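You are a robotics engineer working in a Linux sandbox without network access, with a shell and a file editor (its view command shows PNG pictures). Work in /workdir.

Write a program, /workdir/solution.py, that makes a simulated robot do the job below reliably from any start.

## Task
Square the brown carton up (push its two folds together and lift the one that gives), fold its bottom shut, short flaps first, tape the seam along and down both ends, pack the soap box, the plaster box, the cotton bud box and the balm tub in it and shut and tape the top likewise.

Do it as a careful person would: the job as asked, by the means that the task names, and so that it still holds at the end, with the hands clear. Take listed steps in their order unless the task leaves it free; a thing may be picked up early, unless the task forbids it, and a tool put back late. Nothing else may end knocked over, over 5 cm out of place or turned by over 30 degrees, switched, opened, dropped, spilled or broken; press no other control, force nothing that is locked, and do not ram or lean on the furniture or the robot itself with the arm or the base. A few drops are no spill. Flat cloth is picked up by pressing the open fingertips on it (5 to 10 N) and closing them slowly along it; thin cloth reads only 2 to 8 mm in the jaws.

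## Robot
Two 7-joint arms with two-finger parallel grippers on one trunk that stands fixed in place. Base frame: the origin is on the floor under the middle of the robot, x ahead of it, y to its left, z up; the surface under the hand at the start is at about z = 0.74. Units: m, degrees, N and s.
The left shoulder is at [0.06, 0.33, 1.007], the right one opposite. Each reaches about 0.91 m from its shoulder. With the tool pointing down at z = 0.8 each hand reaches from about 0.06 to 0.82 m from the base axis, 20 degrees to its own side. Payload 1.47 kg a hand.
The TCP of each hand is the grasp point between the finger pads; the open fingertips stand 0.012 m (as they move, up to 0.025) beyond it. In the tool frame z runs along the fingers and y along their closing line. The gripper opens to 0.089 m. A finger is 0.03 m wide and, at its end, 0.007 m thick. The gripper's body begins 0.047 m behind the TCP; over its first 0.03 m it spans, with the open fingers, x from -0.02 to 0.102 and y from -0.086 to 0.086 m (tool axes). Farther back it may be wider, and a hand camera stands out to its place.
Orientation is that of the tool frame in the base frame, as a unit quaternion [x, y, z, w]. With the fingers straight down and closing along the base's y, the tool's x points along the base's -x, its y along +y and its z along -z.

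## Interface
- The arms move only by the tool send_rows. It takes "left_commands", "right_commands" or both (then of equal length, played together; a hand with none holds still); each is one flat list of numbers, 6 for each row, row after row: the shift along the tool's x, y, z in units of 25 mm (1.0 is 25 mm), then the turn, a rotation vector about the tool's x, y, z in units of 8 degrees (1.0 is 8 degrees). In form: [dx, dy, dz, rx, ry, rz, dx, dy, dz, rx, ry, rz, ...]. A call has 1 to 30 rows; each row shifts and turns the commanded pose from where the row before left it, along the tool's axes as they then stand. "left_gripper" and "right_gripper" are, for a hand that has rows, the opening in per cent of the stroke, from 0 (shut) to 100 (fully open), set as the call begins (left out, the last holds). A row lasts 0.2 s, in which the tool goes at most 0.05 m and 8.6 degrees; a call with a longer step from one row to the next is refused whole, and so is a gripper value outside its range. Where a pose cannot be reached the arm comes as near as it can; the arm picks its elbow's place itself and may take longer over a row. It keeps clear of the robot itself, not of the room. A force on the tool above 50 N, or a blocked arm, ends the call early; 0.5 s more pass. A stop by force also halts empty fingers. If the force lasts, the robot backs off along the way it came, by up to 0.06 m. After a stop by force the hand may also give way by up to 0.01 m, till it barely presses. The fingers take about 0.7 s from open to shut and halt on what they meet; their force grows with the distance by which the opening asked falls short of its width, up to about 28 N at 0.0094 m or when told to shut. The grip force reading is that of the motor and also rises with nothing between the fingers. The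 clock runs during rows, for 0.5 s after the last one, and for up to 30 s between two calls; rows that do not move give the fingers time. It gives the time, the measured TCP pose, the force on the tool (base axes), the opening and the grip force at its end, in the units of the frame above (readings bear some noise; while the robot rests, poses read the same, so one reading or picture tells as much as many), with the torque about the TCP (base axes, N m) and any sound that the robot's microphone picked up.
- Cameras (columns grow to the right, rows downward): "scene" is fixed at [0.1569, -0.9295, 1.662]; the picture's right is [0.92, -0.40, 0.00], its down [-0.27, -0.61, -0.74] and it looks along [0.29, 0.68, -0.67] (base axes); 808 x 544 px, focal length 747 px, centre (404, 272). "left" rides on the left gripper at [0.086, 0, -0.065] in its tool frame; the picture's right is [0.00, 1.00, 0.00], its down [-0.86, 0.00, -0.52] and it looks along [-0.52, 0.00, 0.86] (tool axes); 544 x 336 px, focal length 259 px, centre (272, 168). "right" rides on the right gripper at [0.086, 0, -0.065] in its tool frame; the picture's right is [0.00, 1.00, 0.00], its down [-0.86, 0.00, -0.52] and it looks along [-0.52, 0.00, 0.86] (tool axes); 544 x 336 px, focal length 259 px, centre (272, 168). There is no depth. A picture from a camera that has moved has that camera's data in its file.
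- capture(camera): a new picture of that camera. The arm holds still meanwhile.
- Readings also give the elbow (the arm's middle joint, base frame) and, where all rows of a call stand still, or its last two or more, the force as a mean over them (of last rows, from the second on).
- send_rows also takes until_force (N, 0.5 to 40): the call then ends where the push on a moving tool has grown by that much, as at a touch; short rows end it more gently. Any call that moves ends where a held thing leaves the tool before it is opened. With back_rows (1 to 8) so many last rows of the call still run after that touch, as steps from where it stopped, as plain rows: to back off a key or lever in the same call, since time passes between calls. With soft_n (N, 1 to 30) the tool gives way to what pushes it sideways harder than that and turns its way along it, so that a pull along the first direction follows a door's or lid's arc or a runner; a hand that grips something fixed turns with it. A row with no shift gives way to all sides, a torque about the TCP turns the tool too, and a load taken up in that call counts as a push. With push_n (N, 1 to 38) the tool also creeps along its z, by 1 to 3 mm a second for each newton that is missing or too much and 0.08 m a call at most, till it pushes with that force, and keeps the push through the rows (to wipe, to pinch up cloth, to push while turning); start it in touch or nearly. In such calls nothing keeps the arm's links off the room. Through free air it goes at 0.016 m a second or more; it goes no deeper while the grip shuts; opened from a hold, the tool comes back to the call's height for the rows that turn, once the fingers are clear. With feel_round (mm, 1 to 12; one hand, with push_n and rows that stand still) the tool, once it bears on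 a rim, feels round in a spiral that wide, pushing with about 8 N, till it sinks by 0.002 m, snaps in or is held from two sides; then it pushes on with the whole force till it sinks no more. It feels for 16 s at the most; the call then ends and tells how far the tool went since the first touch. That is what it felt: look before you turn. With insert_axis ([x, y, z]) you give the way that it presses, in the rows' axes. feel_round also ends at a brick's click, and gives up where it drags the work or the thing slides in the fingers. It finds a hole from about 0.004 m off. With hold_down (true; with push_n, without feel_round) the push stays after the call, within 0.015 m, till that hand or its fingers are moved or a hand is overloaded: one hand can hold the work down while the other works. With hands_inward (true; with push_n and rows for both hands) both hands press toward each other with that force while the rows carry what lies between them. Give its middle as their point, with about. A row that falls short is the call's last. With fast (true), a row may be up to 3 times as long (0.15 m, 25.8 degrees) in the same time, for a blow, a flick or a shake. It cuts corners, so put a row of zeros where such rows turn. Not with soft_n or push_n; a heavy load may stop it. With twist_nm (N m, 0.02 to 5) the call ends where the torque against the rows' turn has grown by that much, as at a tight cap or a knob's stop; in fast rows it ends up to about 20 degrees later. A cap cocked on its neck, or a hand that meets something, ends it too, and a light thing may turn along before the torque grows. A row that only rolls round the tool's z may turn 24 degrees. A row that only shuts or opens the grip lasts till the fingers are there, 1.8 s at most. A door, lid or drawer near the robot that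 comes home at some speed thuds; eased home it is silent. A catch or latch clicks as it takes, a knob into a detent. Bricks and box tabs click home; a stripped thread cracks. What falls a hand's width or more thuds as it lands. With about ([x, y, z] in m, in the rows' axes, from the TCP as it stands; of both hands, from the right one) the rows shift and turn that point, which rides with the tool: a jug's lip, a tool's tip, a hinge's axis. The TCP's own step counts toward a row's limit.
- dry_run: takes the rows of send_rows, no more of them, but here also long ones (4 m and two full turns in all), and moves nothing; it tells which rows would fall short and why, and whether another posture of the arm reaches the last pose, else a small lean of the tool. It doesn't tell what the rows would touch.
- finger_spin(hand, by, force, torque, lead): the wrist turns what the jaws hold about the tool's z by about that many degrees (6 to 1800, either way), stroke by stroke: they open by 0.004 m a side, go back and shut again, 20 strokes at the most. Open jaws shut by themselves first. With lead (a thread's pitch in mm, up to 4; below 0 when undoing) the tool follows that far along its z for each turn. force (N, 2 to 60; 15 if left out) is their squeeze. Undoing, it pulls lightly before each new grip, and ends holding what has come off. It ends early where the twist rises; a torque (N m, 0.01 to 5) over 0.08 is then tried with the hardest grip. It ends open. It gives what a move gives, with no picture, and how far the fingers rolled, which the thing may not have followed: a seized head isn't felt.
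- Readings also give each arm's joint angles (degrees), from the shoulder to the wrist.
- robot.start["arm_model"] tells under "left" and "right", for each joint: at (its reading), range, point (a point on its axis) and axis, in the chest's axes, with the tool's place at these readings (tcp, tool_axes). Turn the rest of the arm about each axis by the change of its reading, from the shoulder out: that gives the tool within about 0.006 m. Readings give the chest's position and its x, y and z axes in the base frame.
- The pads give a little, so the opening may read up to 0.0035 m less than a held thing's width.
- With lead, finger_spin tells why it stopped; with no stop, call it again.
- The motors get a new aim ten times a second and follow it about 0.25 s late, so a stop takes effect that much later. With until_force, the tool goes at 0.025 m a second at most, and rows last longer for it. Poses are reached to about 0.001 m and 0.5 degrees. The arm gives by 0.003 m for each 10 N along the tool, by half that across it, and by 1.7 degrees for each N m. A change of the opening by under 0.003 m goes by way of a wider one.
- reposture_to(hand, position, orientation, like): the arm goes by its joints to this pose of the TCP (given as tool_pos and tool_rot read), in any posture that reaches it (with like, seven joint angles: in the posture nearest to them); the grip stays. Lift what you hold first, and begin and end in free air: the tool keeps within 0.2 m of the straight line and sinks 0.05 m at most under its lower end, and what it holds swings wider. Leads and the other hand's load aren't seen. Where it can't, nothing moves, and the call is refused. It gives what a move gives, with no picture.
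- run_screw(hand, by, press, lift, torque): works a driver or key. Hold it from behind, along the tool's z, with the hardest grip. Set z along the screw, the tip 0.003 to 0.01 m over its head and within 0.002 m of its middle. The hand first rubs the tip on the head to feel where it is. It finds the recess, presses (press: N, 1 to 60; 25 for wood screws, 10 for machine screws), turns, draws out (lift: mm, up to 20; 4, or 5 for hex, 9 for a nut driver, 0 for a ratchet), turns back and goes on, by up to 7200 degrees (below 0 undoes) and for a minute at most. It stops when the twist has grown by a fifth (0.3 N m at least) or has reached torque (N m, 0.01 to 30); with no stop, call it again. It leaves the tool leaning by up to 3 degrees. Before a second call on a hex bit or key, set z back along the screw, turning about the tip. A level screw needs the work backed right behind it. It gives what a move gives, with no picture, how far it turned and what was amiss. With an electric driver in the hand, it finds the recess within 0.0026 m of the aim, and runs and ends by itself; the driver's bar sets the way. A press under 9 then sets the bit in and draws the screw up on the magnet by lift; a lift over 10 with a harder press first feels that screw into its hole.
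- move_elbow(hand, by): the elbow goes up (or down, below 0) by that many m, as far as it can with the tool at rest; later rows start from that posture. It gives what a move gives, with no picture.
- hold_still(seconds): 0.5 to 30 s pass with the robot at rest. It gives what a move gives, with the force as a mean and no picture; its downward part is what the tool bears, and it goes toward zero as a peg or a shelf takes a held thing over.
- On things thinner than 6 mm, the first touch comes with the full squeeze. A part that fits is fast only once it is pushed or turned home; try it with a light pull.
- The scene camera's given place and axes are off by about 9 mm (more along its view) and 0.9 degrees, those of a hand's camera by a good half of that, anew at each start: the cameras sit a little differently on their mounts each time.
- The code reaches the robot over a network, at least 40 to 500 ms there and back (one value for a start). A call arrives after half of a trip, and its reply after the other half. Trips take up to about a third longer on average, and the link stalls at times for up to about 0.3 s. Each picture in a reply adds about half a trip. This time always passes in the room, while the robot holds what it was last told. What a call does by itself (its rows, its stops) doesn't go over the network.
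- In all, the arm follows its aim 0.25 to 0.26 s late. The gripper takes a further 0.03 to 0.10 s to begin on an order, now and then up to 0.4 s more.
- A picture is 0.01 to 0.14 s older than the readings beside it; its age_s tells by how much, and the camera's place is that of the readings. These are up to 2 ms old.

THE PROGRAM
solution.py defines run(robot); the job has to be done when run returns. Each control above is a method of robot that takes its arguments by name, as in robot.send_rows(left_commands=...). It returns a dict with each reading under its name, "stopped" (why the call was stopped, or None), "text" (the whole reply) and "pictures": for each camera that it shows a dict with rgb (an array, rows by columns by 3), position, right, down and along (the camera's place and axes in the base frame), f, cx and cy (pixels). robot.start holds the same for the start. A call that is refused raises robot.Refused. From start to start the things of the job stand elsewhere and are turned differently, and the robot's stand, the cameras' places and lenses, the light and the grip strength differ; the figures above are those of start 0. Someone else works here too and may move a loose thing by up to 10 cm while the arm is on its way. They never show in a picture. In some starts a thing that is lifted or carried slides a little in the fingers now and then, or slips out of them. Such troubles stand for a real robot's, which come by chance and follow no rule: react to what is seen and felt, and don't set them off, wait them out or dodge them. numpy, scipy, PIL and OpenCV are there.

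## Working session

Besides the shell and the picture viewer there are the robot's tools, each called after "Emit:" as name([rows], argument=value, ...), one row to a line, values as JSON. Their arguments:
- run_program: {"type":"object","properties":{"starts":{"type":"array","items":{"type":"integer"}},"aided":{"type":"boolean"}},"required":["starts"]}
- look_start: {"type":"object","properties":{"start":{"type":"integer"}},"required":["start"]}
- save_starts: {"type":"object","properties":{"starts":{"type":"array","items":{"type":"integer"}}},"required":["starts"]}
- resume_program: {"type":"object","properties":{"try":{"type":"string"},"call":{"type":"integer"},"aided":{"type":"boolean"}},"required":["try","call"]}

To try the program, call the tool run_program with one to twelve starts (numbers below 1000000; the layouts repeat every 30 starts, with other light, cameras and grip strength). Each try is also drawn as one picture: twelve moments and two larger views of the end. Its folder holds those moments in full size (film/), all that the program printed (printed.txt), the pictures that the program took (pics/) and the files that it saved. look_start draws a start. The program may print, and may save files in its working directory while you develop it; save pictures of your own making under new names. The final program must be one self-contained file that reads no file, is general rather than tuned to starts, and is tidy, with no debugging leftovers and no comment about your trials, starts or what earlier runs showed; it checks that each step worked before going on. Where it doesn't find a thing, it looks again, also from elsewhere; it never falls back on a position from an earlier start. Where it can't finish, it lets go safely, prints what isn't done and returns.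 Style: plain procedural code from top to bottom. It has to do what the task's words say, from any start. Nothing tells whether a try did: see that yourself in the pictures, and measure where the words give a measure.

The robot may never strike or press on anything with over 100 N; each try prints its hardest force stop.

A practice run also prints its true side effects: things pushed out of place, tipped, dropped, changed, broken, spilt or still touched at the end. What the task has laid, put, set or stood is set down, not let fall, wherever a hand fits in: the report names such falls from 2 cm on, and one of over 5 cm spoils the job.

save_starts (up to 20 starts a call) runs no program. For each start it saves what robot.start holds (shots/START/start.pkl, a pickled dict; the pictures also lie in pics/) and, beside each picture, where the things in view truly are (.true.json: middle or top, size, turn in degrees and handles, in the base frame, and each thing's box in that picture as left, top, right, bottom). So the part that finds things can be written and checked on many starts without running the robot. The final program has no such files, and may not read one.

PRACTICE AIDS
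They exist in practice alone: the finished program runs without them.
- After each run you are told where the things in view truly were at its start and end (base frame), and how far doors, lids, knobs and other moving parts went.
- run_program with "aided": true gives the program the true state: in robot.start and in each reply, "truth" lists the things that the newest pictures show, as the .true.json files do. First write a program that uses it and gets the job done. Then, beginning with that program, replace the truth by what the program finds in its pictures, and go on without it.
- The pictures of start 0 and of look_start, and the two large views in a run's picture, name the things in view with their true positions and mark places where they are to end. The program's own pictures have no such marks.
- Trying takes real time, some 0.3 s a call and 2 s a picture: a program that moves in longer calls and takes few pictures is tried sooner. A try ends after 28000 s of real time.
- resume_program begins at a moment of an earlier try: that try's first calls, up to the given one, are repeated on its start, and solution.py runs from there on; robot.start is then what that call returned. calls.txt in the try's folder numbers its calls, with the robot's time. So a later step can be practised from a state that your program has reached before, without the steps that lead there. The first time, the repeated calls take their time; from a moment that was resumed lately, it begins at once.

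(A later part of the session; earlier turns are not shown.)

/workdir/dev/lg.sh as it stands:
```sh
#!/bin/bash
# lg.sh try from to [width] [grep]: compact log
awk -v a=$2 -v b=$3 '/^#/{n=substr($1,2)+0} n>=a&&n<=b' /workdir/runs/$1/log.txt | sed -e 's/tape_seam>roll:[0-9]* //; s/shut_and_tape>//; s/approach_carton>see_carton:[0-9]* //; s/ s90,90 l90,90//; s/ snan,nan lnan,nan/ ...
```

```bash
cd /workdir; bash dev/lg.sh 055_start53 228 275 210; echo; bash dev/lg.sh 055_start53 478 513 190
```

```text
#228 look_down>grip:260 t466 L[623,285,1056] F[0,-1,0] w89
#229 find_good>look_down:638 PIC left B[483,-84,792] y-2 W88 up snan,0 l1,1 =good_i [755,347,761] y99 up0,0,10 q36
#230 pack>take_good:1130 t469 L[755,347,900] F[0,0,0] w74
#231 pack>take_good:1131 t470 L[754,346,848] F[1,-1,0] w74
#232 pack>take_good:1132 PIC left =good_i [755,347,764] y99 up0,0,10 q76
#233 pack>take_good:1135 t472 L[755,346,820] F[0,-1,0] w74
#234 pack>take_good:1135 t474 L[755,347,779] F[0,0,0] w74
#235 take_good>grip:260 t476 L[755,347,779] F[-1,-1,2] w52
#236 pack>take_good:1152 t478 L[755,350,858] F[0,-1,-2] w52 soa[751,349,839] y99 t0
#237 pack:1167 t479 L[716,349,982] F[0,0,1] w44 soa[731,347,761] y99 t0 <thud> !! Trouble: a thing slipped out of the left hand
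#238 let_go:1200 t480 R[484,-308,969] F[0,0,0] w60 STOP row 1 (left hand): the held thing left the tool; the comman
#239 let_go:1200 t481 L[716,349,983] F[0,0,0] w44
#240 let_go:1200 t483 R[484,-336,991] F[1,1,1] w60
#241 let_go:1200 t484 L[715,350,1018] F[0,-1,0] w44
#242 let_go>rise:288 t485 L[714,349,1055] F[1,0,0] w44 R[485,-334,1060] F[1,0,0] w60 B[483,-84,792] y-2 W88 up s0,0 l1,1 SHORT left hand out of reach, approached as far as the arm can: row 3 (row 3: the arm is 
#243 look_down>swing:276 t487 L[638,216,1134] F[-1,-1,0] w44 q19,14,-5,75,-8,79,27
#244 look_down>swing:276 t489 L[443,115,1089] F[0,0,0] w44 q35,-27,2,133,-23,51,48 B[483,-85,792] y-2 W88 up s0,0 l1,1
#245 look_down>grip:260 t491 L[443,115,1089] F[0,1,-1] w89
#246 find_carton>look_down:638 PIC left
#247 look_down>swing:276 t493 R[448,-314,1059] F[0,-1,0] w60 q4,-21,-12,126,19,74,-54
#248 look_down>swing:276 t495 R[443,-285,1090] F[0,-1,0] w60 q9,-42,0,144,-7,47,12
#249 look_down>grip:260 t497 R[443,-285,1090] F[1,0,0] w89
#250 find_carton>look_down:638 PIC right =carton B[483,-83,792] y-2 W88 up f-1,1,1,0 q289
#251 find_stray>swing:276 t502 R[350,-420,1060] F[0,0,0] w89 q-16,-35,-1,133,0,82,-17
#252 find_stray>swing:276 t505 L[647,402,1102] F[-2,0,2] w89 q12,1,-23,104,19,48,-18 B[483,-84,792] y-2 W88 up snan,0 l1,1
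#253 fetch_good>find_stray:1242 PIC left
#254 find_stray>swing:276 t508 L[571,295,1095] F[0,0,0] w89 q6,-20,0,134,-26,26,21 B[483,-84,792] y-2 W88 up s0,0 l1,1
#255 fetch_good>find_stray:1242 PIC left =good_i [733,349,766] y99 up0,0,10 q73
#256 look_down>swing:276 t509 L[623,287,1057] F[0,0,0] w89 q9,6,-4,99,-1,62,5
#257 look_down>grip:260 t511 L[623,287,1057] F[0,0,0] w89
#258 find_good>look_down:638 PIC left =good_i [734,350,761] y99 up0,0,10 q46
#259 pack>take_good:1130 t513 L[733,350,899] F[0,0,0] w74
#260 pack>take_good:1131 t514 L[735,351,848] F[0,-1,-1] w74
#261 pack>take_good:1132 PIC left =good_i [734,350,764] y99 up0,0,10 q79
#262 pack>take_good:1135 t516 L[734,349,817] F[0,0,0] w74
#263 pack>take_good:1135 t518 L[734,350,776] F[0,0,-1] w74
#264 take_good>grip:260 t520 L[734,350,777] F[-1,-1,0] w52
#265 pack>take_good:1152 t521 L[733,350,856] F[0,0,-2] w52 soa[729,349,841] y99 t0
#266 pack:1167 t523 L[694,350,976] F[0,0,-1] w52 soa[690,350,961] y99 t0
#267 pack:1169 t525 L[482,118,1000] F[0,1,-1] w52 B[483,-85,792] y-2 W88 up s0,0 l1,1 soa[479,115,984] y140 t0
#268 approach_work>approach_carton:626 t528 L[483,-114,983] F[0,-1,-1] w52 R[476,-308,971] F[0,0,1] w89 B[483,-84,792] y-2 W88 up s0,0 l1,1 soa[482,-118,967] y178 t0
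#269 PIC left B[483,-85,792] y-2 W88 up s0,0 l1,1
#270 PIC right =carton B[483,-83,792] y-2 W88 up f-1,2,1,-2 q162
#271 advance>touch:304 t532 L[504,-113,958] F[0,0,-1] w52 soa[508,-117,943] y178 t16
#272 advance>touch:304 t536 L[503,-108,872] F[0,0,-1] w52 soa[507,-113,857] y178 t16
#273 advance>touch:304 t538 L[490,-109,864] F[0,0,-2] w52 B[481,-85,792] y-3 W88 up s0,0 l1,0 soa[495,-113,849] y178 t16
#274 advance>touch:304 t540 L[489,-110,826] F[1,-1,-2] w52 B[480,-86,792] y-3 W88 up s0,0 l1,0 soa[493,-114,811] y178 t16
#275 pack>advance:299 t541 L[503,-129,822] F[0,0,0] w52 B[487,-89,792] y-3 W88 up s0,0 l0,0 soa[507,-133,807] y178 t16


#478 t929 L[491,-28,868] F[-5,3,16] w61 R[462,-500,901] F[0,-4,-5] w23 b8 s118 h-21 v-0 f4.0 a175
#479 t931 L[491,-28,868] F[-4,3,15] w61 R[462,-499,902] F[0,-4,-4] w23 b8 s118 h-20 v-1 f4.2 a176
#480 t932 L[491,-28,868] F[-5,2,16] w61 R[462,-499,902] F[0,-5,-4] w23 b8 s117 h-19 v-0 f5.2 a175
#481 t934 L[491,-28,868] F[-3,2,16] w61 R[463,-499,898] F[0,-4,-5] w23 b8 s117 h-23 v-0 f3.7 a174
#482 t935 L[491,-29,868] F[-5,3,16] w61 R[463,-498,884] F[0,-5,-5] w23 B[495,-92,792] y-5 W90 up b8 s117 h-37 v-1 f4.4 a172
#483 t937 L[491,-29,868] F[-4,3,16] w61 R[463,-498,871] F[-1,-2,-4] w23 b8 s116 h-51 v1 f2.3 a186
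#484 t941 L[491,-29,868] F[-4,2,15] w61 R[466,-458,955] F[0,0,-5] w24 B[496,-92,792] y-5 W90 up b25 s110 h-46 v2 f0.4 a-16
#485 t946 L[491,-29,868] F[-4,3,15] w61 R[471,-403,1022] F[-1,-2,-5] w24 b40 s103 h-40 v1 f0.9 a215
#486 t948 L[491,-29,868] F[-4,2,16] w61 R[473,-378,1042] F[0,-2,-4] w24 b45 s99 h-38 v1 f1.6 a172
#487 t950 L[491,-29,868] F[-5,1,14] w61 R[474,-352,1061] F[-1,-1,-5] w25 b50 s93 h-34 v-0 f1.2 a223
#488 t953 L[491,-29,868] F[-4,3,15] w61 R[476,-324,1078] F[0,-4,0] w26 b55 s89 h-31 v-0 f6.2 a134
#489 t954 L[491,-29,868] F[-4,3,16] w61 R[476,-326,1078] F[0,-2,-2] w26 b55 s87 h-30 v-0 f2.6 a124
#490 tape_seam:1068 t956 L[491,-29,868] F[-4,3,16] w61 R[475,-356,1078] F[0,0,-4] w26
#491 tape_seam:1069 t958 L[492,-29,868] F[-4,2,16] w61 R[467,-434,1078] F[0,0,-4] w26
#492 tape_seam:1070 t959 L[490,-27,871] F[-1,0,0] w60 R[467,-435,1077] F[-1,1,-4] w26 tap[438,-346,947] y116 t103 STOP row 5 (left hand): the held thing left the tool; the comman
#493 tape_seam:1070 t960 R[467,-436,1077] F[-1,0,-4] w26
#494 tape_seam:1070 t962 L[491,-27,889] F[0,1,0] w60 R[467,-436,1077] F[0,0,-4] w26
#495 tape_seam:1073 t965 L[490,-27,939] F[0,0,1] w60 R[467,-436,1077] F[0,0,-3] w26
#496 tape_seam:1074 t966 L[500,48,1018] F[0,0,-1] w60 R[467,-436,1077] F[0,0,-4] w26
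#497 return_gun:941 t969 R[600,-440,1082] F[0,0,-4] w22 tap[642,-419,926] y5 t76
#498 return_gun>see_held_gun:585 PIC right =see_he True roller -117,39,278 tau 113 grip -138,-17,6 q47
#499 return_gun:943 t971 R[594,-440,1046] F[1,0,-4] w22 tap[671,-413,906] y7 t62
#500 return_gun:944 t973 R[593,-441,1022] F[-2,0,-2] w22 tap[671,-414,882] y7 t61 STOP row 7 (right hand): the force on the tool changed by as muc
#501 return_gun:945 t978 R[440,-464,814] F[0,0,-2] w23 tap[589,-430,774] y7 t5
#502 return_gun:946 t980 R[440,-463,801] F[1,0,0] w22 tap[590,-426,769] y7 t0 STOP row 7 (right hand): the force on the tool changed by as muc
#503 release>grip:260 t982 R[440,-463,801] F[0,0,1] w56
#504 return_gun:948 t983 R[440,-461,872] F[1,0,-1] w56
#505 return_gun:949 PIC right =gun_in [593,-426,771] y7 up0,0,10 q166
#506 return_gun>rise:288 t985 R[442,-460,999] F[0,0,-1] w56
#507 approach_carton>swing:276 t987 L[478,88,1001] F[0,0,0] w60 q1,7,19,106,23,77,-54
#508 approach_carton>swing:276 t989 L[511,133,1000] F[0,0,0] w60 q0,3,3,119,56,72,-118
#509 approach_carton>swing:276 t991 R[442,-381,1000] F[0,0,0] w56 q3,-10,-23,123,20,78,-72
#510 approach_carton>swing:276 t992 R[474,-317,1000] F[1,0,0] w56 q6,-3,-29,125,48,83,-125
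#511 approach_carton:626 t994 L[512,133,973] F[0,0,0] w60 R[474,-318,972] F[0,0,0] w56
#512 PIC left
#513 PIC right =carton B[496,-92,792] y-5 W89 up f90,90,90,90 q189 !! Trouble: the tape does not run in one piece from end wall to end wall
```

```bash
cd /workdir; bash dev/lg.sh 055_start34 176 215 200; echo; bash dev/lg.sh 055_start34 345 385 200
```

```text
#176 tape_seam:1069 t388 L[499,-71,942] F[0,1,12] w60 R[443,-454,1123] F[0,0,-5] w22 tap[451,-369,1032] y79 t90
#177 tape_seam:1070 t390 L[497,-72,963] F[0,0,0] w59 R[444,-454,1123] F[1,0,-4] w22 B[491,-137,866] y-9 W88 bo
#178 tape_seam:1073 t394 L[496,-72,1013] F[0,0,0] w59 R[444,-454,1123] F[0,1,-4] w22
#179 tape_seam:1074 t395 L[518,0,1021] F[0,-1,0] w59 R[444,-454,1123] F[0,1,-4] w22
#180 return_gun:941 t399 R[662,-479,1054] F[0,0,0] w0 STOP row 12 (right hand): the held thing left the tool; the comm
#181 return_gun:941 t400 L[518,4,1020] F[0,0,-1] w59 tap[586,-548,769] y-2 t0 !! Trouble: a thing slipped out of the right hand
#182 let_go>rise:288 t401 L[518,3,1060] F[0,1,1] w59 R[661,-479,1058] F[1,0,0] w0
#183 look_down>swing:276 t403 L[452,66,1090] F[-1,0,0] w59 q38,-19,3,126,-24,52,52
#184 look_down>grip:260 t405 L[452,66,1090] F[0,0,0] w89
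#185 find_carton>look_down:638 PIC left
#186 look_down>swing:276 t407 R[452,-334,1090] F[-1,1,0] w0 q0,-41,0,144,0,46,-1
#187 look_down>grip:260 t410 R[453,-335,1090] F[0,0,1] w89
#188 find_carton>look_down:638 PIC right =carton B[490,-137,866] y-9 W88 bo f85,85,49,49 q291
#189 find_stray>swing:276 t415 L[349,420,1060] F[0,0,0] w89 q-16,-35,-1,133,-1,82,-16
#190 find_stray>swing:276 t416 R[630,-417,1103] F[0,0,0] w89 q11,-3,-18,110,-10,43,-5
#191 fetch_gun>find_stray:1242 PIC right
#192 find_stray>swing:276 t418 R[553,-524,1095] F[0,0,0] w89 q-14,-14,-13,125,36,37,-48 B[491,-137,866] y-9 W88 bo snan,90 l90,90
#193 fetch_gun>find_stray:1242 PIC right =gun_in [585,-548,772] y-2 up0,0,10 q233
#194 seize>swing:276 t424 R[534,-564,1040] F[1,0,1] w89 q-16,10,-12,93,2,78,-26 B[491,-137,866] y-9 W88 bo snan,90 lnan,90
#195 seize>grip:260 t426 R[534,-564,1040] F[0,0,-1] w40
#196 advance>touch:304 t433 R[532,-562,885] F[0,0,-1] w40 B[491,-137,866] y-9 W88 bo snan,90 l90,90
#197 advance>touch:304 t438 R[532,-563,788] F[1,-1,0] w40 B[491,-137,866] y-9 W88 bo snan,90 lnan,90
#198 seize>grip:260 t439 R[532,-563,788] F[-1,1,3] w22
#199 fetch_gun>seize:1288 t443 R[533,-563,887] F[1,0,-3] w22 B[491,-137,866] y-9 W88 bo snan,90 l90,90 tap[586,-547,868] y-2 t0
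#200 fetch_gun>set_down:1303 t444 R[534,-565,961] F[0,0,-4] w22 tap[591,-550,958] y2 t22
#201 fetch_gun>set_down:1303 t445 R[555,-532,962] F[1,-1,-4] w22 tap[609,-510,958] y10 t22
#202 fetch_gun>set_down:1303 t446 R[576,-498,963] F[-1,0,-4] w22 B[491,-137,866] y-9 W88 bo tap[627,-469,958] y17 t22
#203 fetch_gun>set_down:1304 t448 R[576,-498,913] F[1,0,-3] w22 tap[624,-469,895] y13 t0
#204 fetch_gun>set_down:1305 t454 R[574,-495,798] F[-1,0,-4] w22 B[491,-137,866] y-9 W88 bo snan,90 l90,90 tap[622,-466,776] y13 t3 STOP row 4 (right hand): the force on the tool changed by as muc
#205 fetch_gun>set_down:1306 t455 R[577,-499,788] F[-1,0,-2] w22 tap[624,-470,769] y14 t0 STOP row 1 (right hand): the force on the tool changed by as muc
#206 release>grip:260 t457 R[577,-498,789] F[0,0,1] w47
#207 fetch_gun:1342 t458 R[575,-499,870] F[0,0,0] w47 B[491,-137,866] y-9 W88 bo
#208 fetch_gun>rise:288 t461 R[579,-500,1063] F[0,0,1] w47 B[491,-137,866] y-9 W88 bo snan,90 l90,90
#209 find_stray>swing:276 t462 L[350,420,1060] F[0,1,-1] w89 q-16,-34,-1,133,-1,82,-16
#210 find_stray>swing:276 t463 R[599,-445,1107] F[1,0,1] w47 q8,-6,-18,110,-7,50,-9 B[491,-137,866] y-9 W88 bo
#211 fetch_gun>find_stray:1242 PIC right
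#212 find_stray>swing:276 t465 R[522,-553,1097] F[0,-1,0] w47 q-21,-14,-12,122,32,48,-48 B[491,-137,866] y-9 W88 bo snan,90 lnan,90
#213 fetch_gun>find_stray:1242 PIC right =gun_in [624,-470,773] y13 up0,0,10 q237
#214 approach_carton>swing:276 t472 L[458,256,1034] F[0,-1,0] w89 q-1,-13,-4,122,27,77,-66 B[491,-137,866] y-9 W88 bo
#215 approach_carton>swing:276 t474 L[527,86,1000] F[0,0,0] w89 q7,9,1,112,55,72,-116


#345 find_good>look_down:638 PIC left =good_i [642,169,763] y-0 up0,0,10 q33
#346 pack>take_good:1130 t701 L[639,169,897] F[0,0,0] w74 B[487,-89,792] y-4 W88 up s0,0 l-1,-1
#347 pack>take_good:1131 t702 L[642,169,848] F[0,0,0] w74
#348 pack>take_good:1132 PIC left =good_i [641,170,762] y-0 up0,0,10 q64
#349 pack>take_good:1135 t704 L[640,170,816] F[0,0,0] w74
#350 pack>take_good:1135 t706 L[641,171,777] F[0,1,0] w74
#351 take_good>grip:260 t709 L[641,171,778] F[0,2,2] w51
#352 pack>take_good:1152 t710 L[641,170,857] F[0,0,-2] w51 bal[641,170,842] y-91 t0
#353 pack:1167 t712 L[600,168,980] F[0,-1,0] w51 bal[600,168,965] y-91 t0
#354 pack:1169 t714 L[484,110,998] F[-1,0,0] w44 B[487,-90,792] y-3 W88 up s0,0 l-1,-1 bal[481,45,769] y170 t101 <thud> !! Trouble: a thing slipped out of the left hand
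#355 let_go:1200 t715 R[484,-318,972] F[0,0,0] w60 B[487,-91,792] y-3 W88 up s0,0 l-1,-1 bal[480,46,766] y179 t88 STOP row 1 (left hand): the held thing left the tool; the comman
#356 let_go:1200 t716 L[484,110,998] F[0,0,1] w44
#357 let_go:1200 t718 R[483,-345,993] F[0,1,0] w60
#358 let_go:1200 t719 L[483,110,1032] F[0,0,1] w44
#359 let_go>rise:288 t721 L[483,110,1060] F[0,-1,-1] w44 R[483,-346,1062] F[0,0,0] w60
#360 look_down>swing:276 t723 L[442,108,1090] F[0,0,0] w44 q36,-26,2,132,-23,51,49
#361 look_down>grip:260 t725 L[443,108,1090] F[0,0,0] w89
#362 find_carton>look_down:638 PIC left
#363 look_down>swing:276 t727 R[448,-323,1060] F[0,0,0] w60 q3,-21,-13,126,20,74,-56
#364 look_down>swing:276 t730 R[443,-292,1090] F[0,1,0] w60 q8,-42,0,144,-6,47,10
#365 look_down>grip:260 t732 R[443,-292,1090] F[0,0,0] w89
#366 find_carton>look_down:638 PIC right =carton B[487,-90,792] y-4 W88 up f0,2,-1,-2 q216
#367 find_stray>swing:276 t737 R[350,-420,1060] F[0,-1,0] w89 q-16,-35,-1,133,0,82,-17 B[488,-90,792] y-3 W88 up s0,0 l-1,-1
#368 find_stray>swing:276 t738 L[483,163,1106] F[0,1,0] w89 q22,-24,0,127,-2,51,25 B[487,-91,792] y-3 W88 up s0,0 l-1,-1
#369 fetch_good>find_stray:1242 PIC left
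#370 find_stray>swing:276 t740 L[405,54,1097] F[0,0,-1] w89 q50,-22,3,127,-38,62,65
#371 fetch_good>find_stray:1242 PIC left =good_i [480,46,764] y-105 up-10,0,-1 q55 =good_i None q5 =good_i [459,-138,759] y-2 up0,0,10 q33 =good_i None q33
#372 seize>swing:276 t742 L[426,99,1040] F[0,0,0] w89 q32,-14,1,121,-1,66,30 B[487,-91,793] y-3 W88 up s0,0 l-1,-1
#373 seize>swing:276 t744 L[485,118,1040] F[1,0,1] w89 q16,-7,-4,118,35,67,-4
#374 seize>grip:260 t746 L[485,118,1040] F[0,0,1] w53
#375 advance>touch:304 t753 L[482,121,873] F[-1,0,-1] w53 B[487,-90,793] y-4 W88 up s0,nan l-1,-1
#376 advance>touch:304 t758 L[480,65,790] F[0,0,0] w53 B[488,-91,793] y-3 W88 up s0,nan l-1,-1 bal[478,48,765] y179 t88
#377 seize>grip:260 t760 L[481,65,793] F[0,0,5] w40 bal[480,53,766] y-177 t83
#378 fetch_good>seize:1288 t763 L[485,119,874] F[1,0,-1] w35 bal[483,103,844] y-163 t68
#379 fetch_good>set_down:1303 t765 L[485,120,960] F[0,0,-1] w35 B[487,-91,793] y-3 W88 up s0,0 l-1,-1 bal[496,117,927] y176 t92
#380 fetch_good>set_down:1303 t766 L[486,139,960] F[0,0,-1] w35 bal[497,137,927] y178 t92
#381 fetch_good>set_down:1303 t767 L[487,160,961] F[1,0,-1] w35 bal[499,158,928] y179 t92
#382 fetch_good>set_down:1304 t769 L[488,161,900] F[-1,0,0] w35 bal[487,164,866] y169 t101
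#383 fetch_good>set_down:1305 t773 L[487,161,808] F[0,1,1] w35 bal[486,164,774] y169 t101 STOP row 3 (left hand): the force on the tool changed by as much
#384 fetch_good>set_down:1306 t774 L[487,160,808] F[0,0,-1] w34 STOP row 1 (left hand): the force on the tool changed by as much
#385 release>grip:260 t776 L[487,160,808] F[1,0,0] w60 bal[485,166,771] y-178 t88
```

```bash
cd /workdir; bash dev/lg.sh 055_start53 418 478 170; grep -h "see_he" runs/055_start*/log.txt | cut -c1-90
```

```text
#418 lift_gun>touch:304 t813 L[476,-112,868] F[-3,2,11] w61 R[493,-452,828] F[0,0,0] w56
#419 lift_gun>touch:304 t815 L[476,-112,868] F[-4,1,11] w61 R[491,-454,789] F[0,-1,0] w56
#420 take_gun>lift_gun:909 t817 L[476,-112,868] F[-2,2,11] w61 R[492,-454,788] F[0,1,0] w22
#421 take_gun>lift_gun:914 t823 L[476,-112,868] F[-2,2,10] w61 R[642,-434,994] F[0,0,-3] w22 tap[686,-411,886] y6 t66
#422 lift_gun>grip:260 t826 L[476,-112,868] F[-3,2,10] w61 R[642,-434,995] F[0,0,-5] w22
#423 take_gun>lift_gun:916 t827 L[476,-112,868] F[-2,0,10] w61 R[642,-435,1035] F[-1,0,-4] w22 tap[686,-413,926] y6 t66
#424 lift_gun>wait:264 t829 L[476,-112,868] F[-3,1,10] w61 R[642,-435,1035] F[-1,1,-4] w22
#425 lift_gun>see_held_gun:585 PIC right =see_he True roller -45,36,258 tau 100 grip -96,-17,5 q78
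#426 bring_gun>advance:299 t833 L[476,-113,868] F[-2,2,10] w61 R[628,-418,1011] F[0,0,-4] w22 tap[634,-329,931] y85 t90
#427 bring_gun>advance:299 t836 L[476,-113,868] F[-2,2,11] w61 R[650,-166,999] F[0,0,-5] w22 tap[656,-71,927] y85 t89
#428 bring_gun>advance:299 t838 L[476,-113,868] F[-3,1,10] w61 R[640,-23,1032] F[0,-1,-4] w22
#429 bring_gun>advance:299 t840 L[476,-113,868] F[-2,1,10] w61 R[568,45,1048] F[0,-1,0] w22
#430 bring_gun>advance:299 t841 L[476,-113,868] F[-3,1,9] w61 R[507,70,1050] F[0,-1,2] w22
#431 bring_gun>see_held_gun:585 PIC right =see_he True roller -47,37,294 tau 99 grip -133,-17,5 q45
#432 bring_gun>advance:299 t843 L[476,-113,868] F[-2,2,11] w61 R[505,68,1086] F[0,0,-5] w22 b86 s-148 h-59 v-1 f0.9 a267
#433 t845 L[476,-113,868] F[-3,1,11] w61 R[505,41,1086] F[0,1,-4] w22 b86 s-125 h-59 v2 f1.4 a-16
#434 t846 L[476,-113,868] F[-2,2,10] w61 R[504,38,1086] F[0,3,-4] w22 b86 s-123 h-60 v1 f1.6 a8
#435 t848 L[477,-113,868] F[-3,2,10] w61 R[503,35,1085] F[1,2,-4] w22 b86 s-121 h-60 v1 f2.2 a16
#436 t849 L[477,-113,868] F[-3,2,11] w61 R[503,32,1086] F[0,2,-5] w22 b86 s-119 h-60 v-0 f2.6 a-11
#437 t851 L[477,-113,868] F[-3,1,10] w61 R[502,29,1085] F[-1,4,-4] w22 b86 s-118 h-61 v-1 f3.1 a6
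#438 t852 L[477,-113,868] F[-2,1,11] w61 R[502,26,1084] F[0,4,-4] w22 b86 s-117 h-62 v-1 f3.6 a2
#439 t853 L[477,-113,868] F[-2,1,10] w61 R[503,22,1084] F[-1,4,-3] w22 b86 s-113 h-61 v-1 f3.8 a11
#440 t855 L[477,-113,868] F[-2,0,10] w61 R[503,18,1085] F[0,4,-4] w23 b86 s-109 h-61 v-1 f3.9 a-6
#441 t856 L[477,-113,868] F[-2,1,10] w61 R[503,13,1096] F[1,4,-5] w23 <rip, snap, rip> b86 s-105 h-49 v1 f3.8 a-9
#442 t858 L[477,-113,868] F[-2,0,10] w61 R[502,7,1110] F[-1,5,-4] w24 <rip> b86 s-99 h-35 v1 f3.9 a-4
#443 t860 L[477,-113,868] F[-1,1,9] w61 R[501,7,1121] F[0,3,-4] w24 b86 s-98 h-25 v0 f3.5 a2
#444 t862 L[477,-113,868] F[-2,0,11] w61 R[501,5,1133] F[0,5,-4] w24 <rip> b86 s-96 h-12 v0 f3.8 a-4
#445 t863 L[477,-113,868] F[-2,0,10] w61 R[502,3,1142] F[0,4,-2] w24 B[495,-92,792] y-5 W90 up b86 s-94 h-3 v1 f4.2 a33
#446 t865 L[477,-113,868] F[-1,1,9] w61 R[500,1,1148] F[0,2,2] w24 <rip> b86 s-89 h2 v0 f7.1 a66
#447 t866 L[477,-113,868] F[-2,0,9] w61 R[501,3,1148] F[0,2,-1] w24 b86 s-90 h2 v1 f3.5 a50
#448 t868 L[477,-113,868] F[-2,1,9] w61 R[500,1,1149] F[1,2,-3] w24 b86 s-88 h4 v-1 f2.6 a32
#449 t869 L[477,-113,868] F[-2,-1,9] w61 R[501,-4,1154] F[0,2,0] w24 b86 s-81 h9 v0 f4.7 a67
#450 t870 L[477,-113,868] F[-2,0,10] w61 R[500,-4,1154] F[0,2,-2] w24 b86 s-82 h8 v0 f2.8 a47
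#451 t872 L[477,-113,868] F[-2,0,10] w61 R[500,-8,1156] F[0,0,0] w22 <rip> b86 s-71 h10 v-0 f3.7 a97
#452 t874 L[477,-113,868] F[-1,0,8] w61 R[499,-21,1156] F[0,2,2] w22 b86 s-67 h11 v-1 f6.6 a69
#453 t875 L[477,-114,868] F[-1,-1,10] w61 R[498,-25,1156] F[0,4,2] w22 b86 s-65 h11 v-1 f6.7 a65
#454 tape_seam:1038 t876 L[476,-112,869] F[-1,-1,0] w60 STOP row 4 (left hand): the held thing left the tool; the comman
#455 tape_seam:1038 t877 L[475,-114,869] F[0,-2,-1] w59 R[497,-25,1156] F[0,4,4] w22
#456 tape_seam:1038 t879 L[475,-112,890] F[1,-4,-2] w59 R[497,-25,1156] F[-1,3,4] w23 tap[497,13,1003] y93 t91
#457 tape_seam:1039 t881 L[356,-100,888] F[0,-1,0] w60 tap[463,6,1001] y158 t105 <rip> b86 s-52 h6 v-1 f2.0 a93
#458 t886 R[489,-149,1136] F[1,0,3] w22 b67 s-31 h4 v-3 f7.2 a91
#459 t890 R[486,-208,1121] F[0,0,0] w22 <snap> b59 s-10 h3 v0 f4.5 a85
#460 t893 R[482,-265,1100] F[-1,0,1] w22 b52 s12 h2 v-2 f5.3 a88
#461 t896 R[477,-318,1072] F[-2,0,1] w22 b44 s30 h-0 v-2 f5.6 a82
#462 t899 R[474,-364,1046] F[-1,-1,2] w22 b37 s51 h-1 v0 f6.9 a98
#463 t902 R[470,-409,1016] F[1,0,0] w22 b30 s72 h-2 v1 f4.9 a81
#464 t905 R[467,-444,989] F[1,0,2] w22 b25 s92 h-5 v-1 f5.9 a89
#465 tape_seam:1045 t906 L[371,-19,890] F[0,0,0] w60 tap[440,-293,952] y102 t97
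#466 tape_seam:1046 t908 L[491,-27,889] F[1,-1,0] w60
#467 tape_seam:1047 t910 L[490,-28,868] F[-5,3,14] w62 b25 s92 h-5 v-1 f5.6 a88
#468 t912 L[490,-28,868] F[-6,3,16] w62 R[467,-447,989] F[0,1,2] w22 b25 s95 h-5 v-1 f5.5 a83
#469 t913 L[491,-28,868] F[-5,3,16] w62 R[468,-450,989] F[2,0,1] w22 b25 s98 h-5 v-1 f5.3 a88
#470 t914 L[491,-28,868] F[-6,2,15] w62 R[467,-455,989] F[-1,0,1] w22 b25 s103 h-5 v0 f5.9 a91
#471 t916 L[491,-28,868] F[-6,3,16] w62 R[467,-459,990] F[-1,-1,1] w22 b25 s107 h-4 v1 f5.7 a93
#472 t917 L[491,-28,868] F[-6,3,15] w62 R[467,-467,991] F[1,-5,2] w22 b25 s117 h-8 v0 f7.9 a123
#473 t919 L[491,-28,868] F[-6,4,15] w62 R[467,-470,988] F[1,1,-4] w22 B[496,-92,792] y-5 W90 up b25 s124 h-17 v3 f0.6 a-17
#474 t923 L[491,-29,868] F[-5,4,15] w62 R[462,-505,894] F[0,1,-5] w23 b8 s123 h-25 v1 f0.8 a2
#475 t925 L[491,-29,868] F[-4,2,15] w62 R[462,-502,896] F[0,-1,-4] w23 b8 s120 h-24 v1 f1.3 a167
#476 t927 L[491,-29,868] F[-4,5,16] w62 R[462,-501,898] F[0,-4,-4] w23 b8 s119 h-23 v-0 f4.2 a175
#477 t928 L[491,-29,868] F[-5,3,16] w62 R[461,-501,900] F[0,-4,-4] w23 b8 s119 h-22 v-1 f3.8 a177
#478 t929 L[491,-28,868] F[-5,3,16] w61 R[462,-500,901] F[0,-4,-5] w23 b8 s118 h-21 v-0 f4.0 a175

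#113 lift_gun>see_held_gun:585 PIC right
   =see_he True roller -37,34,264 tau 96 grip -100,-17,12 q97
#119 bring_gun>see_held_gun:585 PIC right
   =see_he True roller -37,36,259 tau 97 grip -96,-17,10 q41
#475 lift_gun>see_held_gun:585 PIC right
   =see_he True roller -36,35,263 tau 96 grip -99,-17,9 q94
#481 bring_gun>see_held_gun:585 PIC right
   =see_he True roller -38,34,261 tau 97 grip -97,-18,8 q59
#545 return_gun>see_held_gun:585 PIC right
   =see_he True roller -60,32,265 tau 102 grip -105,-18,9 q79
#112 lift_gun>see_held_gun:585 PIC right
   =see_he True roller -47,35,256 tau 100 grip -95,-17,6 q75
#118 bring_gun>see_held_gun:585 PIC right
   =see_he True roller -47,36,255 tau 100 grip -93,-17,6 q48
#179 return_gun>see_held_gun:585 PIC right B[496,-135,866] y-8 W88 bo s90,90 l90,90
   =see_he True roller -47,35,257 tau 100 grip -95,-17,5 q90
#425 lift_gun>see_held_gun:585 PIC right
   =see_he True roller -45,36,258 tau 100 grip -96,-17,5 q78
#431 bring_gun>see_held_gun:585 PIC right
   =see_he True roller -47,37,294 tau 99 grip -133,-17,5 q45
#498 return_gun>see_held_gun:585 PIC right
   =see_he True roller -117,39,278 tau 113 grip -138,-17,6 q47
#557 lift_gun>see_held_gun:585 PIC right
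   =see_he True roller -46,35,256 tau 100 grip -95,-17,6 q83
#563 bring_gun>see_held_gun:585 PIC right
   =see_he True roller -44,36,255 tau 99 grip -93,-17,6 q52
#626 return_gun>see_held_gun:585 PIC right
   =see_he True roller -48,35,257 tau 100 grip -96,-17,6 q93
#112 lift_gun>see_held_gun:585 PIC right
   =see_he True roller -44,36,262 tau 99 grip -100,-15,8 q63
#118 bring_gun>see_held_gun:585 PIC right
   =see_he True roller -40,38,258 tau 98 grip -96,-16,6 q37
#178 return_gun>see_held_gun:585 PIC right
   =see_he True roller -44,37,261 tau 99 grip -99,-15,6 q72
#401 lift_gun>see_held_gun:585 PIC right
   =see_he True roller -40,36,262 tau 98 grip -99,-15,5 q60
#407 bring_gun>see_held_gun:585 PIC right
   =see_he True roller -41,36,261 tau 99 grip -99,-16,4 q44
#468 return_gun>see_held_gun:585 PIC right
   =see_he True roller -42,36,261 tau 99 grip -99,-16,6 q67
#108 lift_gun>see_held_gun:585 PIC right
   =see_he True roller -48,35,259 tau 101 grip -98,-16,2 q80
#114 bring_gun>see_held_gun:585 PIC right
   =see_he True roller -45,36,256 tau 101 grip -94,-16,0 q70
#185 return_gun>see_held_gun:585 PIC right
   =see_he True roller -47,34,257 tau 101 grip -95,-16,2 q84
#244 lift_gun>see_held_gun:585 PIC right
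   =see_he True roller -44,35,262 tau 100 grip -100,-17,2 q83
#250 bring_gun>see_held_gun:585 PIC right
   =see_he True roller -42,35,258 tau 100 grip -96,-16,1 q75
#312 return_gun>see_held_gun:585 PIC right
   =see_he True roller -48,34,262 tau 101 grip -100,-17,2 q82
#541 lift_gun>see_held_gun:585 PIC right
   =see_he True roller -41,35,262 tau 99 grip -99,-16,5 q82
#547 bring_gun>see_held_gun:585 PIC right
   =see_he True roller -40,36,259 tau 99 grip -97,-16,3 q53
#614 return_gun>see_held_gun:585 PIC right
   =see_he True roller -45,34,262 tau 100 grip -100,-16,5 q83
```

```bash
cd /workdir; for s in 66 34 53 68; do awk '/^ +b8 /{printf "%s %s %s %s | ", $2,$3,$5,$6; p=1; next} /^ +b/{if(p){print ""}; p=0}' runs/055_start$s/log.txt; done; cat tmp/ed.py; cat dev/fake.py
```

```text
s134 h-16 f0.6 a66 | s131 h-12 f1.3 a139 | s129 h-10 f2.5 a162 | s129 h-8 f2.3 a178 | s129 h-7 f5.2 a174 | s128 h-14 f5.2 a169 | s128 h-23 f6.1 a169 | s128 h-32 f6.4 a170 | s128 h-50 f6.8 a170 | 
s132 h-27 f0.7 a152 | s130 h-22 f0.7 a171 | s127 h-21 f0.1 a117 | s125 h-20 f0.7 a-13 | s125 h-20 f4.2 a181 | s125 h-20 f5.0 a178 | s125 h-20 f5.2 a180 | s124 h-25 f6.3 a174 | s125 h-35 f6.0 a174 | s125 h-52 f5.1 a177 | 
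s136 h-19 f0.1 a49 | s135 h-17 f0.4 a36 | s131 h-15 f0.2 a185 | s131 h-13 f4.7 a175 | s131 h-14 f4.3 a172 | s131 h-24 f6.3 a170 | s131 h-35 f5.8 a172 | s131 h-50 f6.7 a171 | 
s129 h-16 f0.1 a209 | s127 h-15 f0.5 a162 | s126 h-13 f1.8 a176 | s125 h-14 f4.7 a176 | s125 h-14 f5.8 a176 | s125 h-13 f5.2 a175 | s125 h-26 f6.4 a174 | s125 h-35 f5.1 a184 | s125 h-50 f5.0 a177 | 
s128 h-14 f1.5 a-26 | s127 h-16 f3.8 a179 | s127 h-16 f3.9 a179 | s127 h-16 f3.4 a186 | s127 h-16 f4.7 a181 | s127 h-16 f4.6 a182 | s126 h-17 f5.7 a177 | s126 h-25 f5.7 a176 | s126 h-35 f4.2 a179 | s126 h-52 f5.8 a176 | 
s123 h-25 f0.8 a2 | s120 h-24 f1.3 a167 | s119 h-23 f4.2 a175 | s119 h-22 f3.8 a177 | s118 h-21 f4.0 a175 | s118 h-20 f4.2 a176 | s117 h-19 f5.2 a175 | s117 h-23 f3.7 a174 | s117 h-37 f4.4 a172 | s116 h-51 f2.3 a186 | 
s130 h-19 f0.2 a-14 | s128 h-18 f0.8 a0 | s127 h-18 f4.1 a175 | s127 h-18 f4.0 a181 | s127 h-18 f5.2 a175 | s127 h-17 f6.1 a174 | s127 h-24 f6.1 a172 | s127 h-35 f5.7 a175 | s127 h-51 f5.7 a174 | 
s130 h-10 f1.1 a136 | s126 h-6 f0.8 a102 | s125 h-4 f3.4 a166 | s124 h1 f3.8 a143 | s122 h4 f1.0 a157 | s121 h5 f4.2 a171 | s121 h-1 f13.4 a148 | s121 h-3 f16.0 a145 | s120 h-12 f16.8 a141 | s121 h-25 f15.0 a134 | 
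s127 h-11 f0.4 a24 | s127 h-12 f2.4 a174 | s126 h-11 f4.5 a178 | s126 h-11 f4.7 a179 | s126 h-12 f5.6 a180 | s126 h-14 f5.8 a174 | s126 h-23 f6.7 a171 | s126 h-35 f6.6 a171 | s126 h-50 f6.4 a172 | 
s134 h-20 f0.4 a28 | s131 h-15 f0.4 a83 | s128 h-13 f0.2 a125 | s127 h-14 f2.8 a170 | s127 h-13 f4.6 a174 | s127 h-13 f4.7 a180 | s127 h-13 f5.5 a171 | s127 h-23 f6.6 a172 | s127 h-35 f6.6 a171 | s126 h-49 f5.7 a169 | 
"""tiny edit helpers"""
class Ed:
    def __init__(s,p): s.p='/workdir/'+p; s.s=open(s.p).read()
    def sub(s,a,b,all=False):
        assert s.s.count(a)==1 or (all and s.s.count(a)),(s.s.count(a),a)
        s.s=s.s.replace(a,b); return s
    def block(s,start,end,new):
        i=s.s.index(start); j=s.s.index(end,i) if end else len(s.s); s.s=s.s[:i]+new+s.s[j:]; return s
    def save(s): open(s.p,'w').write(s.s)
# fake.py cx cy [thr]: run the steps on a kinematic stand-in, print reach and clearance trouble
import sys,traceback; sys.path.insert(0,'/workdir/dev')
import kin as K, numpy as np
from scipy.spatial.transform import Rotation as Rot
A=np.array
G={'__name__':'sol'}; exec(compile(open('/workdir/src/a_base.py').read(),'a','exec'),G); exec(compile(open('/workdir/src/b_see.py').read(),'b','exec'),G); exec(compile(open('/workdir/src/c_steps.py').read()+open('/workdir/src/d_mend.py').read(),'c','exec'),G)
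class Fake:
    class Refused(Exception): pass
    def __init__(s,c,thr):
        s.start=dict(K._d); s.q={h:A(K._d[h+'_joint angles']) for h in ('left','right')}; s.w={h:.089 for h in s.q}
        s.cmd={h:(A(K._d[h+'_tool_pos']),Rot.from_quat(K._d[h+'_tool_rot']).as_matrix()) for h in s.q}
        s.obs={k:v for k,v in K.room(c).items() if k in('cab','basket','shelf','leaflet','stand')}; s.thr=thr; s.bad={}; s.t=0; s.calls=0
    def where(s):
        fr=[f for f in traceback.extract_stack() if f.filename=='c' and f.name not in('run','<lambda>','shut_and_tape','attempt')]
        return '>'.join('%s:%d'%(f.name,f.lineno) for f in fr[:1])+' '+G['S'].get('box',{}).get('stance','')[:2]
    def check(s,hands):
        m={}
        for h in hands:
            for n,d in K.clear(h,s.q[h],s.w[h],s.obs).items(): m[h[0]+n]=d*1000-s.thr
            mg=K.margin([s.q[h]]); m[h[0]+'J%d'%(mg.argmin()+1)]=mg.min()-6
            m[h[0]+'sing']=K.smin(h,s.q[h])*1000-45
        m['arms']=K.between(s.q['left'],s.q['right'],s.w['left'],s.w['right'])*1000-s.thr
        for n,d in m.items():
            if d<0: b=s.bad.setdefault(s.where(),{}); b[n]=min(b.get(n,99),int(d+(6 if 'J' in n else 45 if 'sing' in n else s.thr)))
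    def reply(s,text=''):
        r={'stopped':None,'text':text}; s.calls+=1
        for h,side in (('left',1),('right',-1)):
            r.update({h+'_tool_pos':s.cmd[h][0],h+'_tool_rot':Rot.from_matrix(s.cmd[h][1]).as_quat(),h+'_joint angles':s.q[h],h+'_moment':np.zeros(3),
                      h+'_width':max(s.w[h],.022) if h=='right' else s.w[h]+.006,h+'_contact_force':A([0,12*side,12.])})
        return r
    def send_rows(s,**kw):
        hands=[h for h in s.q if h+'_commands' in kw]; rows={h:np.reshape(kw[h+'_commands'],(-1,6)) for h in hands}
        for h in hands:
            if h+'_gripper' in kw: s.w[h]=kw[h+'_gripper']*.00089
            assert len(rows[h])<=30 and np.linalg.norm(rows[h][:,:3],axis=1).max()<=2 and np.linalg.norm(rows[h][:,3:],axis=1).max()<=1.07,s.where()
        n=len(rows[hands[0]]); s.t+=.2*n+.5
        for i in range(n):
            for h in hands:
                p,R=s.cmd[h]; r=rows[h][i]; s.cmd[h]=(p+R@r[:3]*.025,R@Rot.from_rotvec(np.radians(r[3:]*8)).as_matrix())
                s.q[h]=K.track(h,s.q[h],[s.cmd[h]],1)[-1]
                e=np.linalg.norm(K.fk(h,s.q[h])[0]-s.cmd[h][0])
                if e>.004: s.bad.setdefault(s.where(),{})[h[0]+'REACH']=int(e*1000)
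            if i%2 or i==n-1: s.check(hands)
        return s.reply()
    def reposture_to(s,hand,position,orientation,like):
        s.cmd[hand]=(A(position),Rot.from_quat(orientation).as_matrix()); q0=s.q[hand]; q1=K.ik(hand,s.cmd[hand],like)[0]; s.t+=3
        for k in np.linspace(0,1,7)[1:]:
            s.q[hand]=q0+(q1-q0)*k; s.check([hand])
            z=K.hand_sph(K.fk(hand,s.q[hand]),s.w[hand]); z=(z[:,2]-z[:,3]).min()
            if z<.9: b=s.bad.setdefault(s.where(),{}); b[hand[0]+'lowswing']=min(b.get(hand[0]+'lowswing',9999),int(z*1000))
        return s.reply()
    def hold_still(s,seconds): s.t+=seconds; return s.reply()
def setup(c,goods=None,gun=(.06,-.41,5)):
    S=G['S']; X,Y,Z=np.eye(3); turn=G['turn']
    def see_carton(hands=None,*a,**k): S['views']=[0]; return S['box']
    def flat(*a): return dict(mid=A([c[0],c[1]-.075,.745]),u=Y,v=X,angle=2.,stance='lying',bottom=np.zeros(4),top=np.zeros(4))
    def see_held(*a,**k):
        tau=99; Gm=np.column_stack([[K.cd(tau),0,K.sd(tau)],[0,-1,0],[K.sd(tau),0,-K.cd(tau)]]); S['held']=(A([0,0,.0245])-Gm@G['GUN_GRIP'],Gm); return True
    def good_in(view,name,floor=.746):
        if floor>.7465: return S['box']['mid']-.03*Z,np.eye(3)
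        i=list(G['GOODS']).index(name); o,yaw=goods or ((.015,.265),-90)
        return A([c[0]+o[0],c[1]+o[1],.76])+turn(Z,yaw+90)@[(-.06,.06)[i>1],(.045,-.045)[i%2],0],turn(Z,yaw)
    last={}
    def roller_state(box,lean):
        p,R=S['right']; at=p+R@(S['held'][0]+S['held'][1]@G['ROLLER'])-box['mid']; s=-at@box['u']; h=at[2]-G['HALF_H']
        a=last.get('a',0); f=last.get('f',0)
        if a==0 and h>-.002: a=25
        if a==90 and s>.118: f=0
        return dict(s=s,height=h,aside=0,lean=lean,angle=a,force=f*(K.sd(a)*Z+K.cd(a)*box['u']))
    roll=G['roll']
    def froll(box,state,by,angle,push,lean=None):
        last.update(a=angle,f=push); return roll(box,state,by,angle,push,lean)
    def seam():
        last.clear(); return seam0()
    seam0=G['tape_seam']
    G.update(see_carton=see_carton,carton_in=flat,calibrate=flat,photo=lambda h:None,coloured=lambda *a:None,blobs=lambda *a:[],gun_guesses=lambda *a:[],taped=lambda *a:True,see_held_gun=see_held,good_in=good_in,roller_state=roller_state,roll=froll,tape_seam=seam,
             gun_in=lambda *a,**k:(A([c[0]+gun[0],c[1]+gun[1],.769]),turn(Z,gun[2])))
if __name__=='__main__':
    c=(float(sys.argv[1]),float(sys.argv[2])); setup(c,gun=eval(sys.argv[4]) if len(sys.argv)>4 else (.06,-.41,5)); r=Fake(c,float(sys.argv[3]) if len(sys.argv)>3 else 15)
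    try: G['run'](r)
    except Exception: print(traceback.format_exc()[-600:])
    print(c,'time %.0f calls %d'%(r.t,r.calls))
    for k,v in r.bad.items(): print('  ',k,' '.join('%s=%d'%x for x in v.items()))
```

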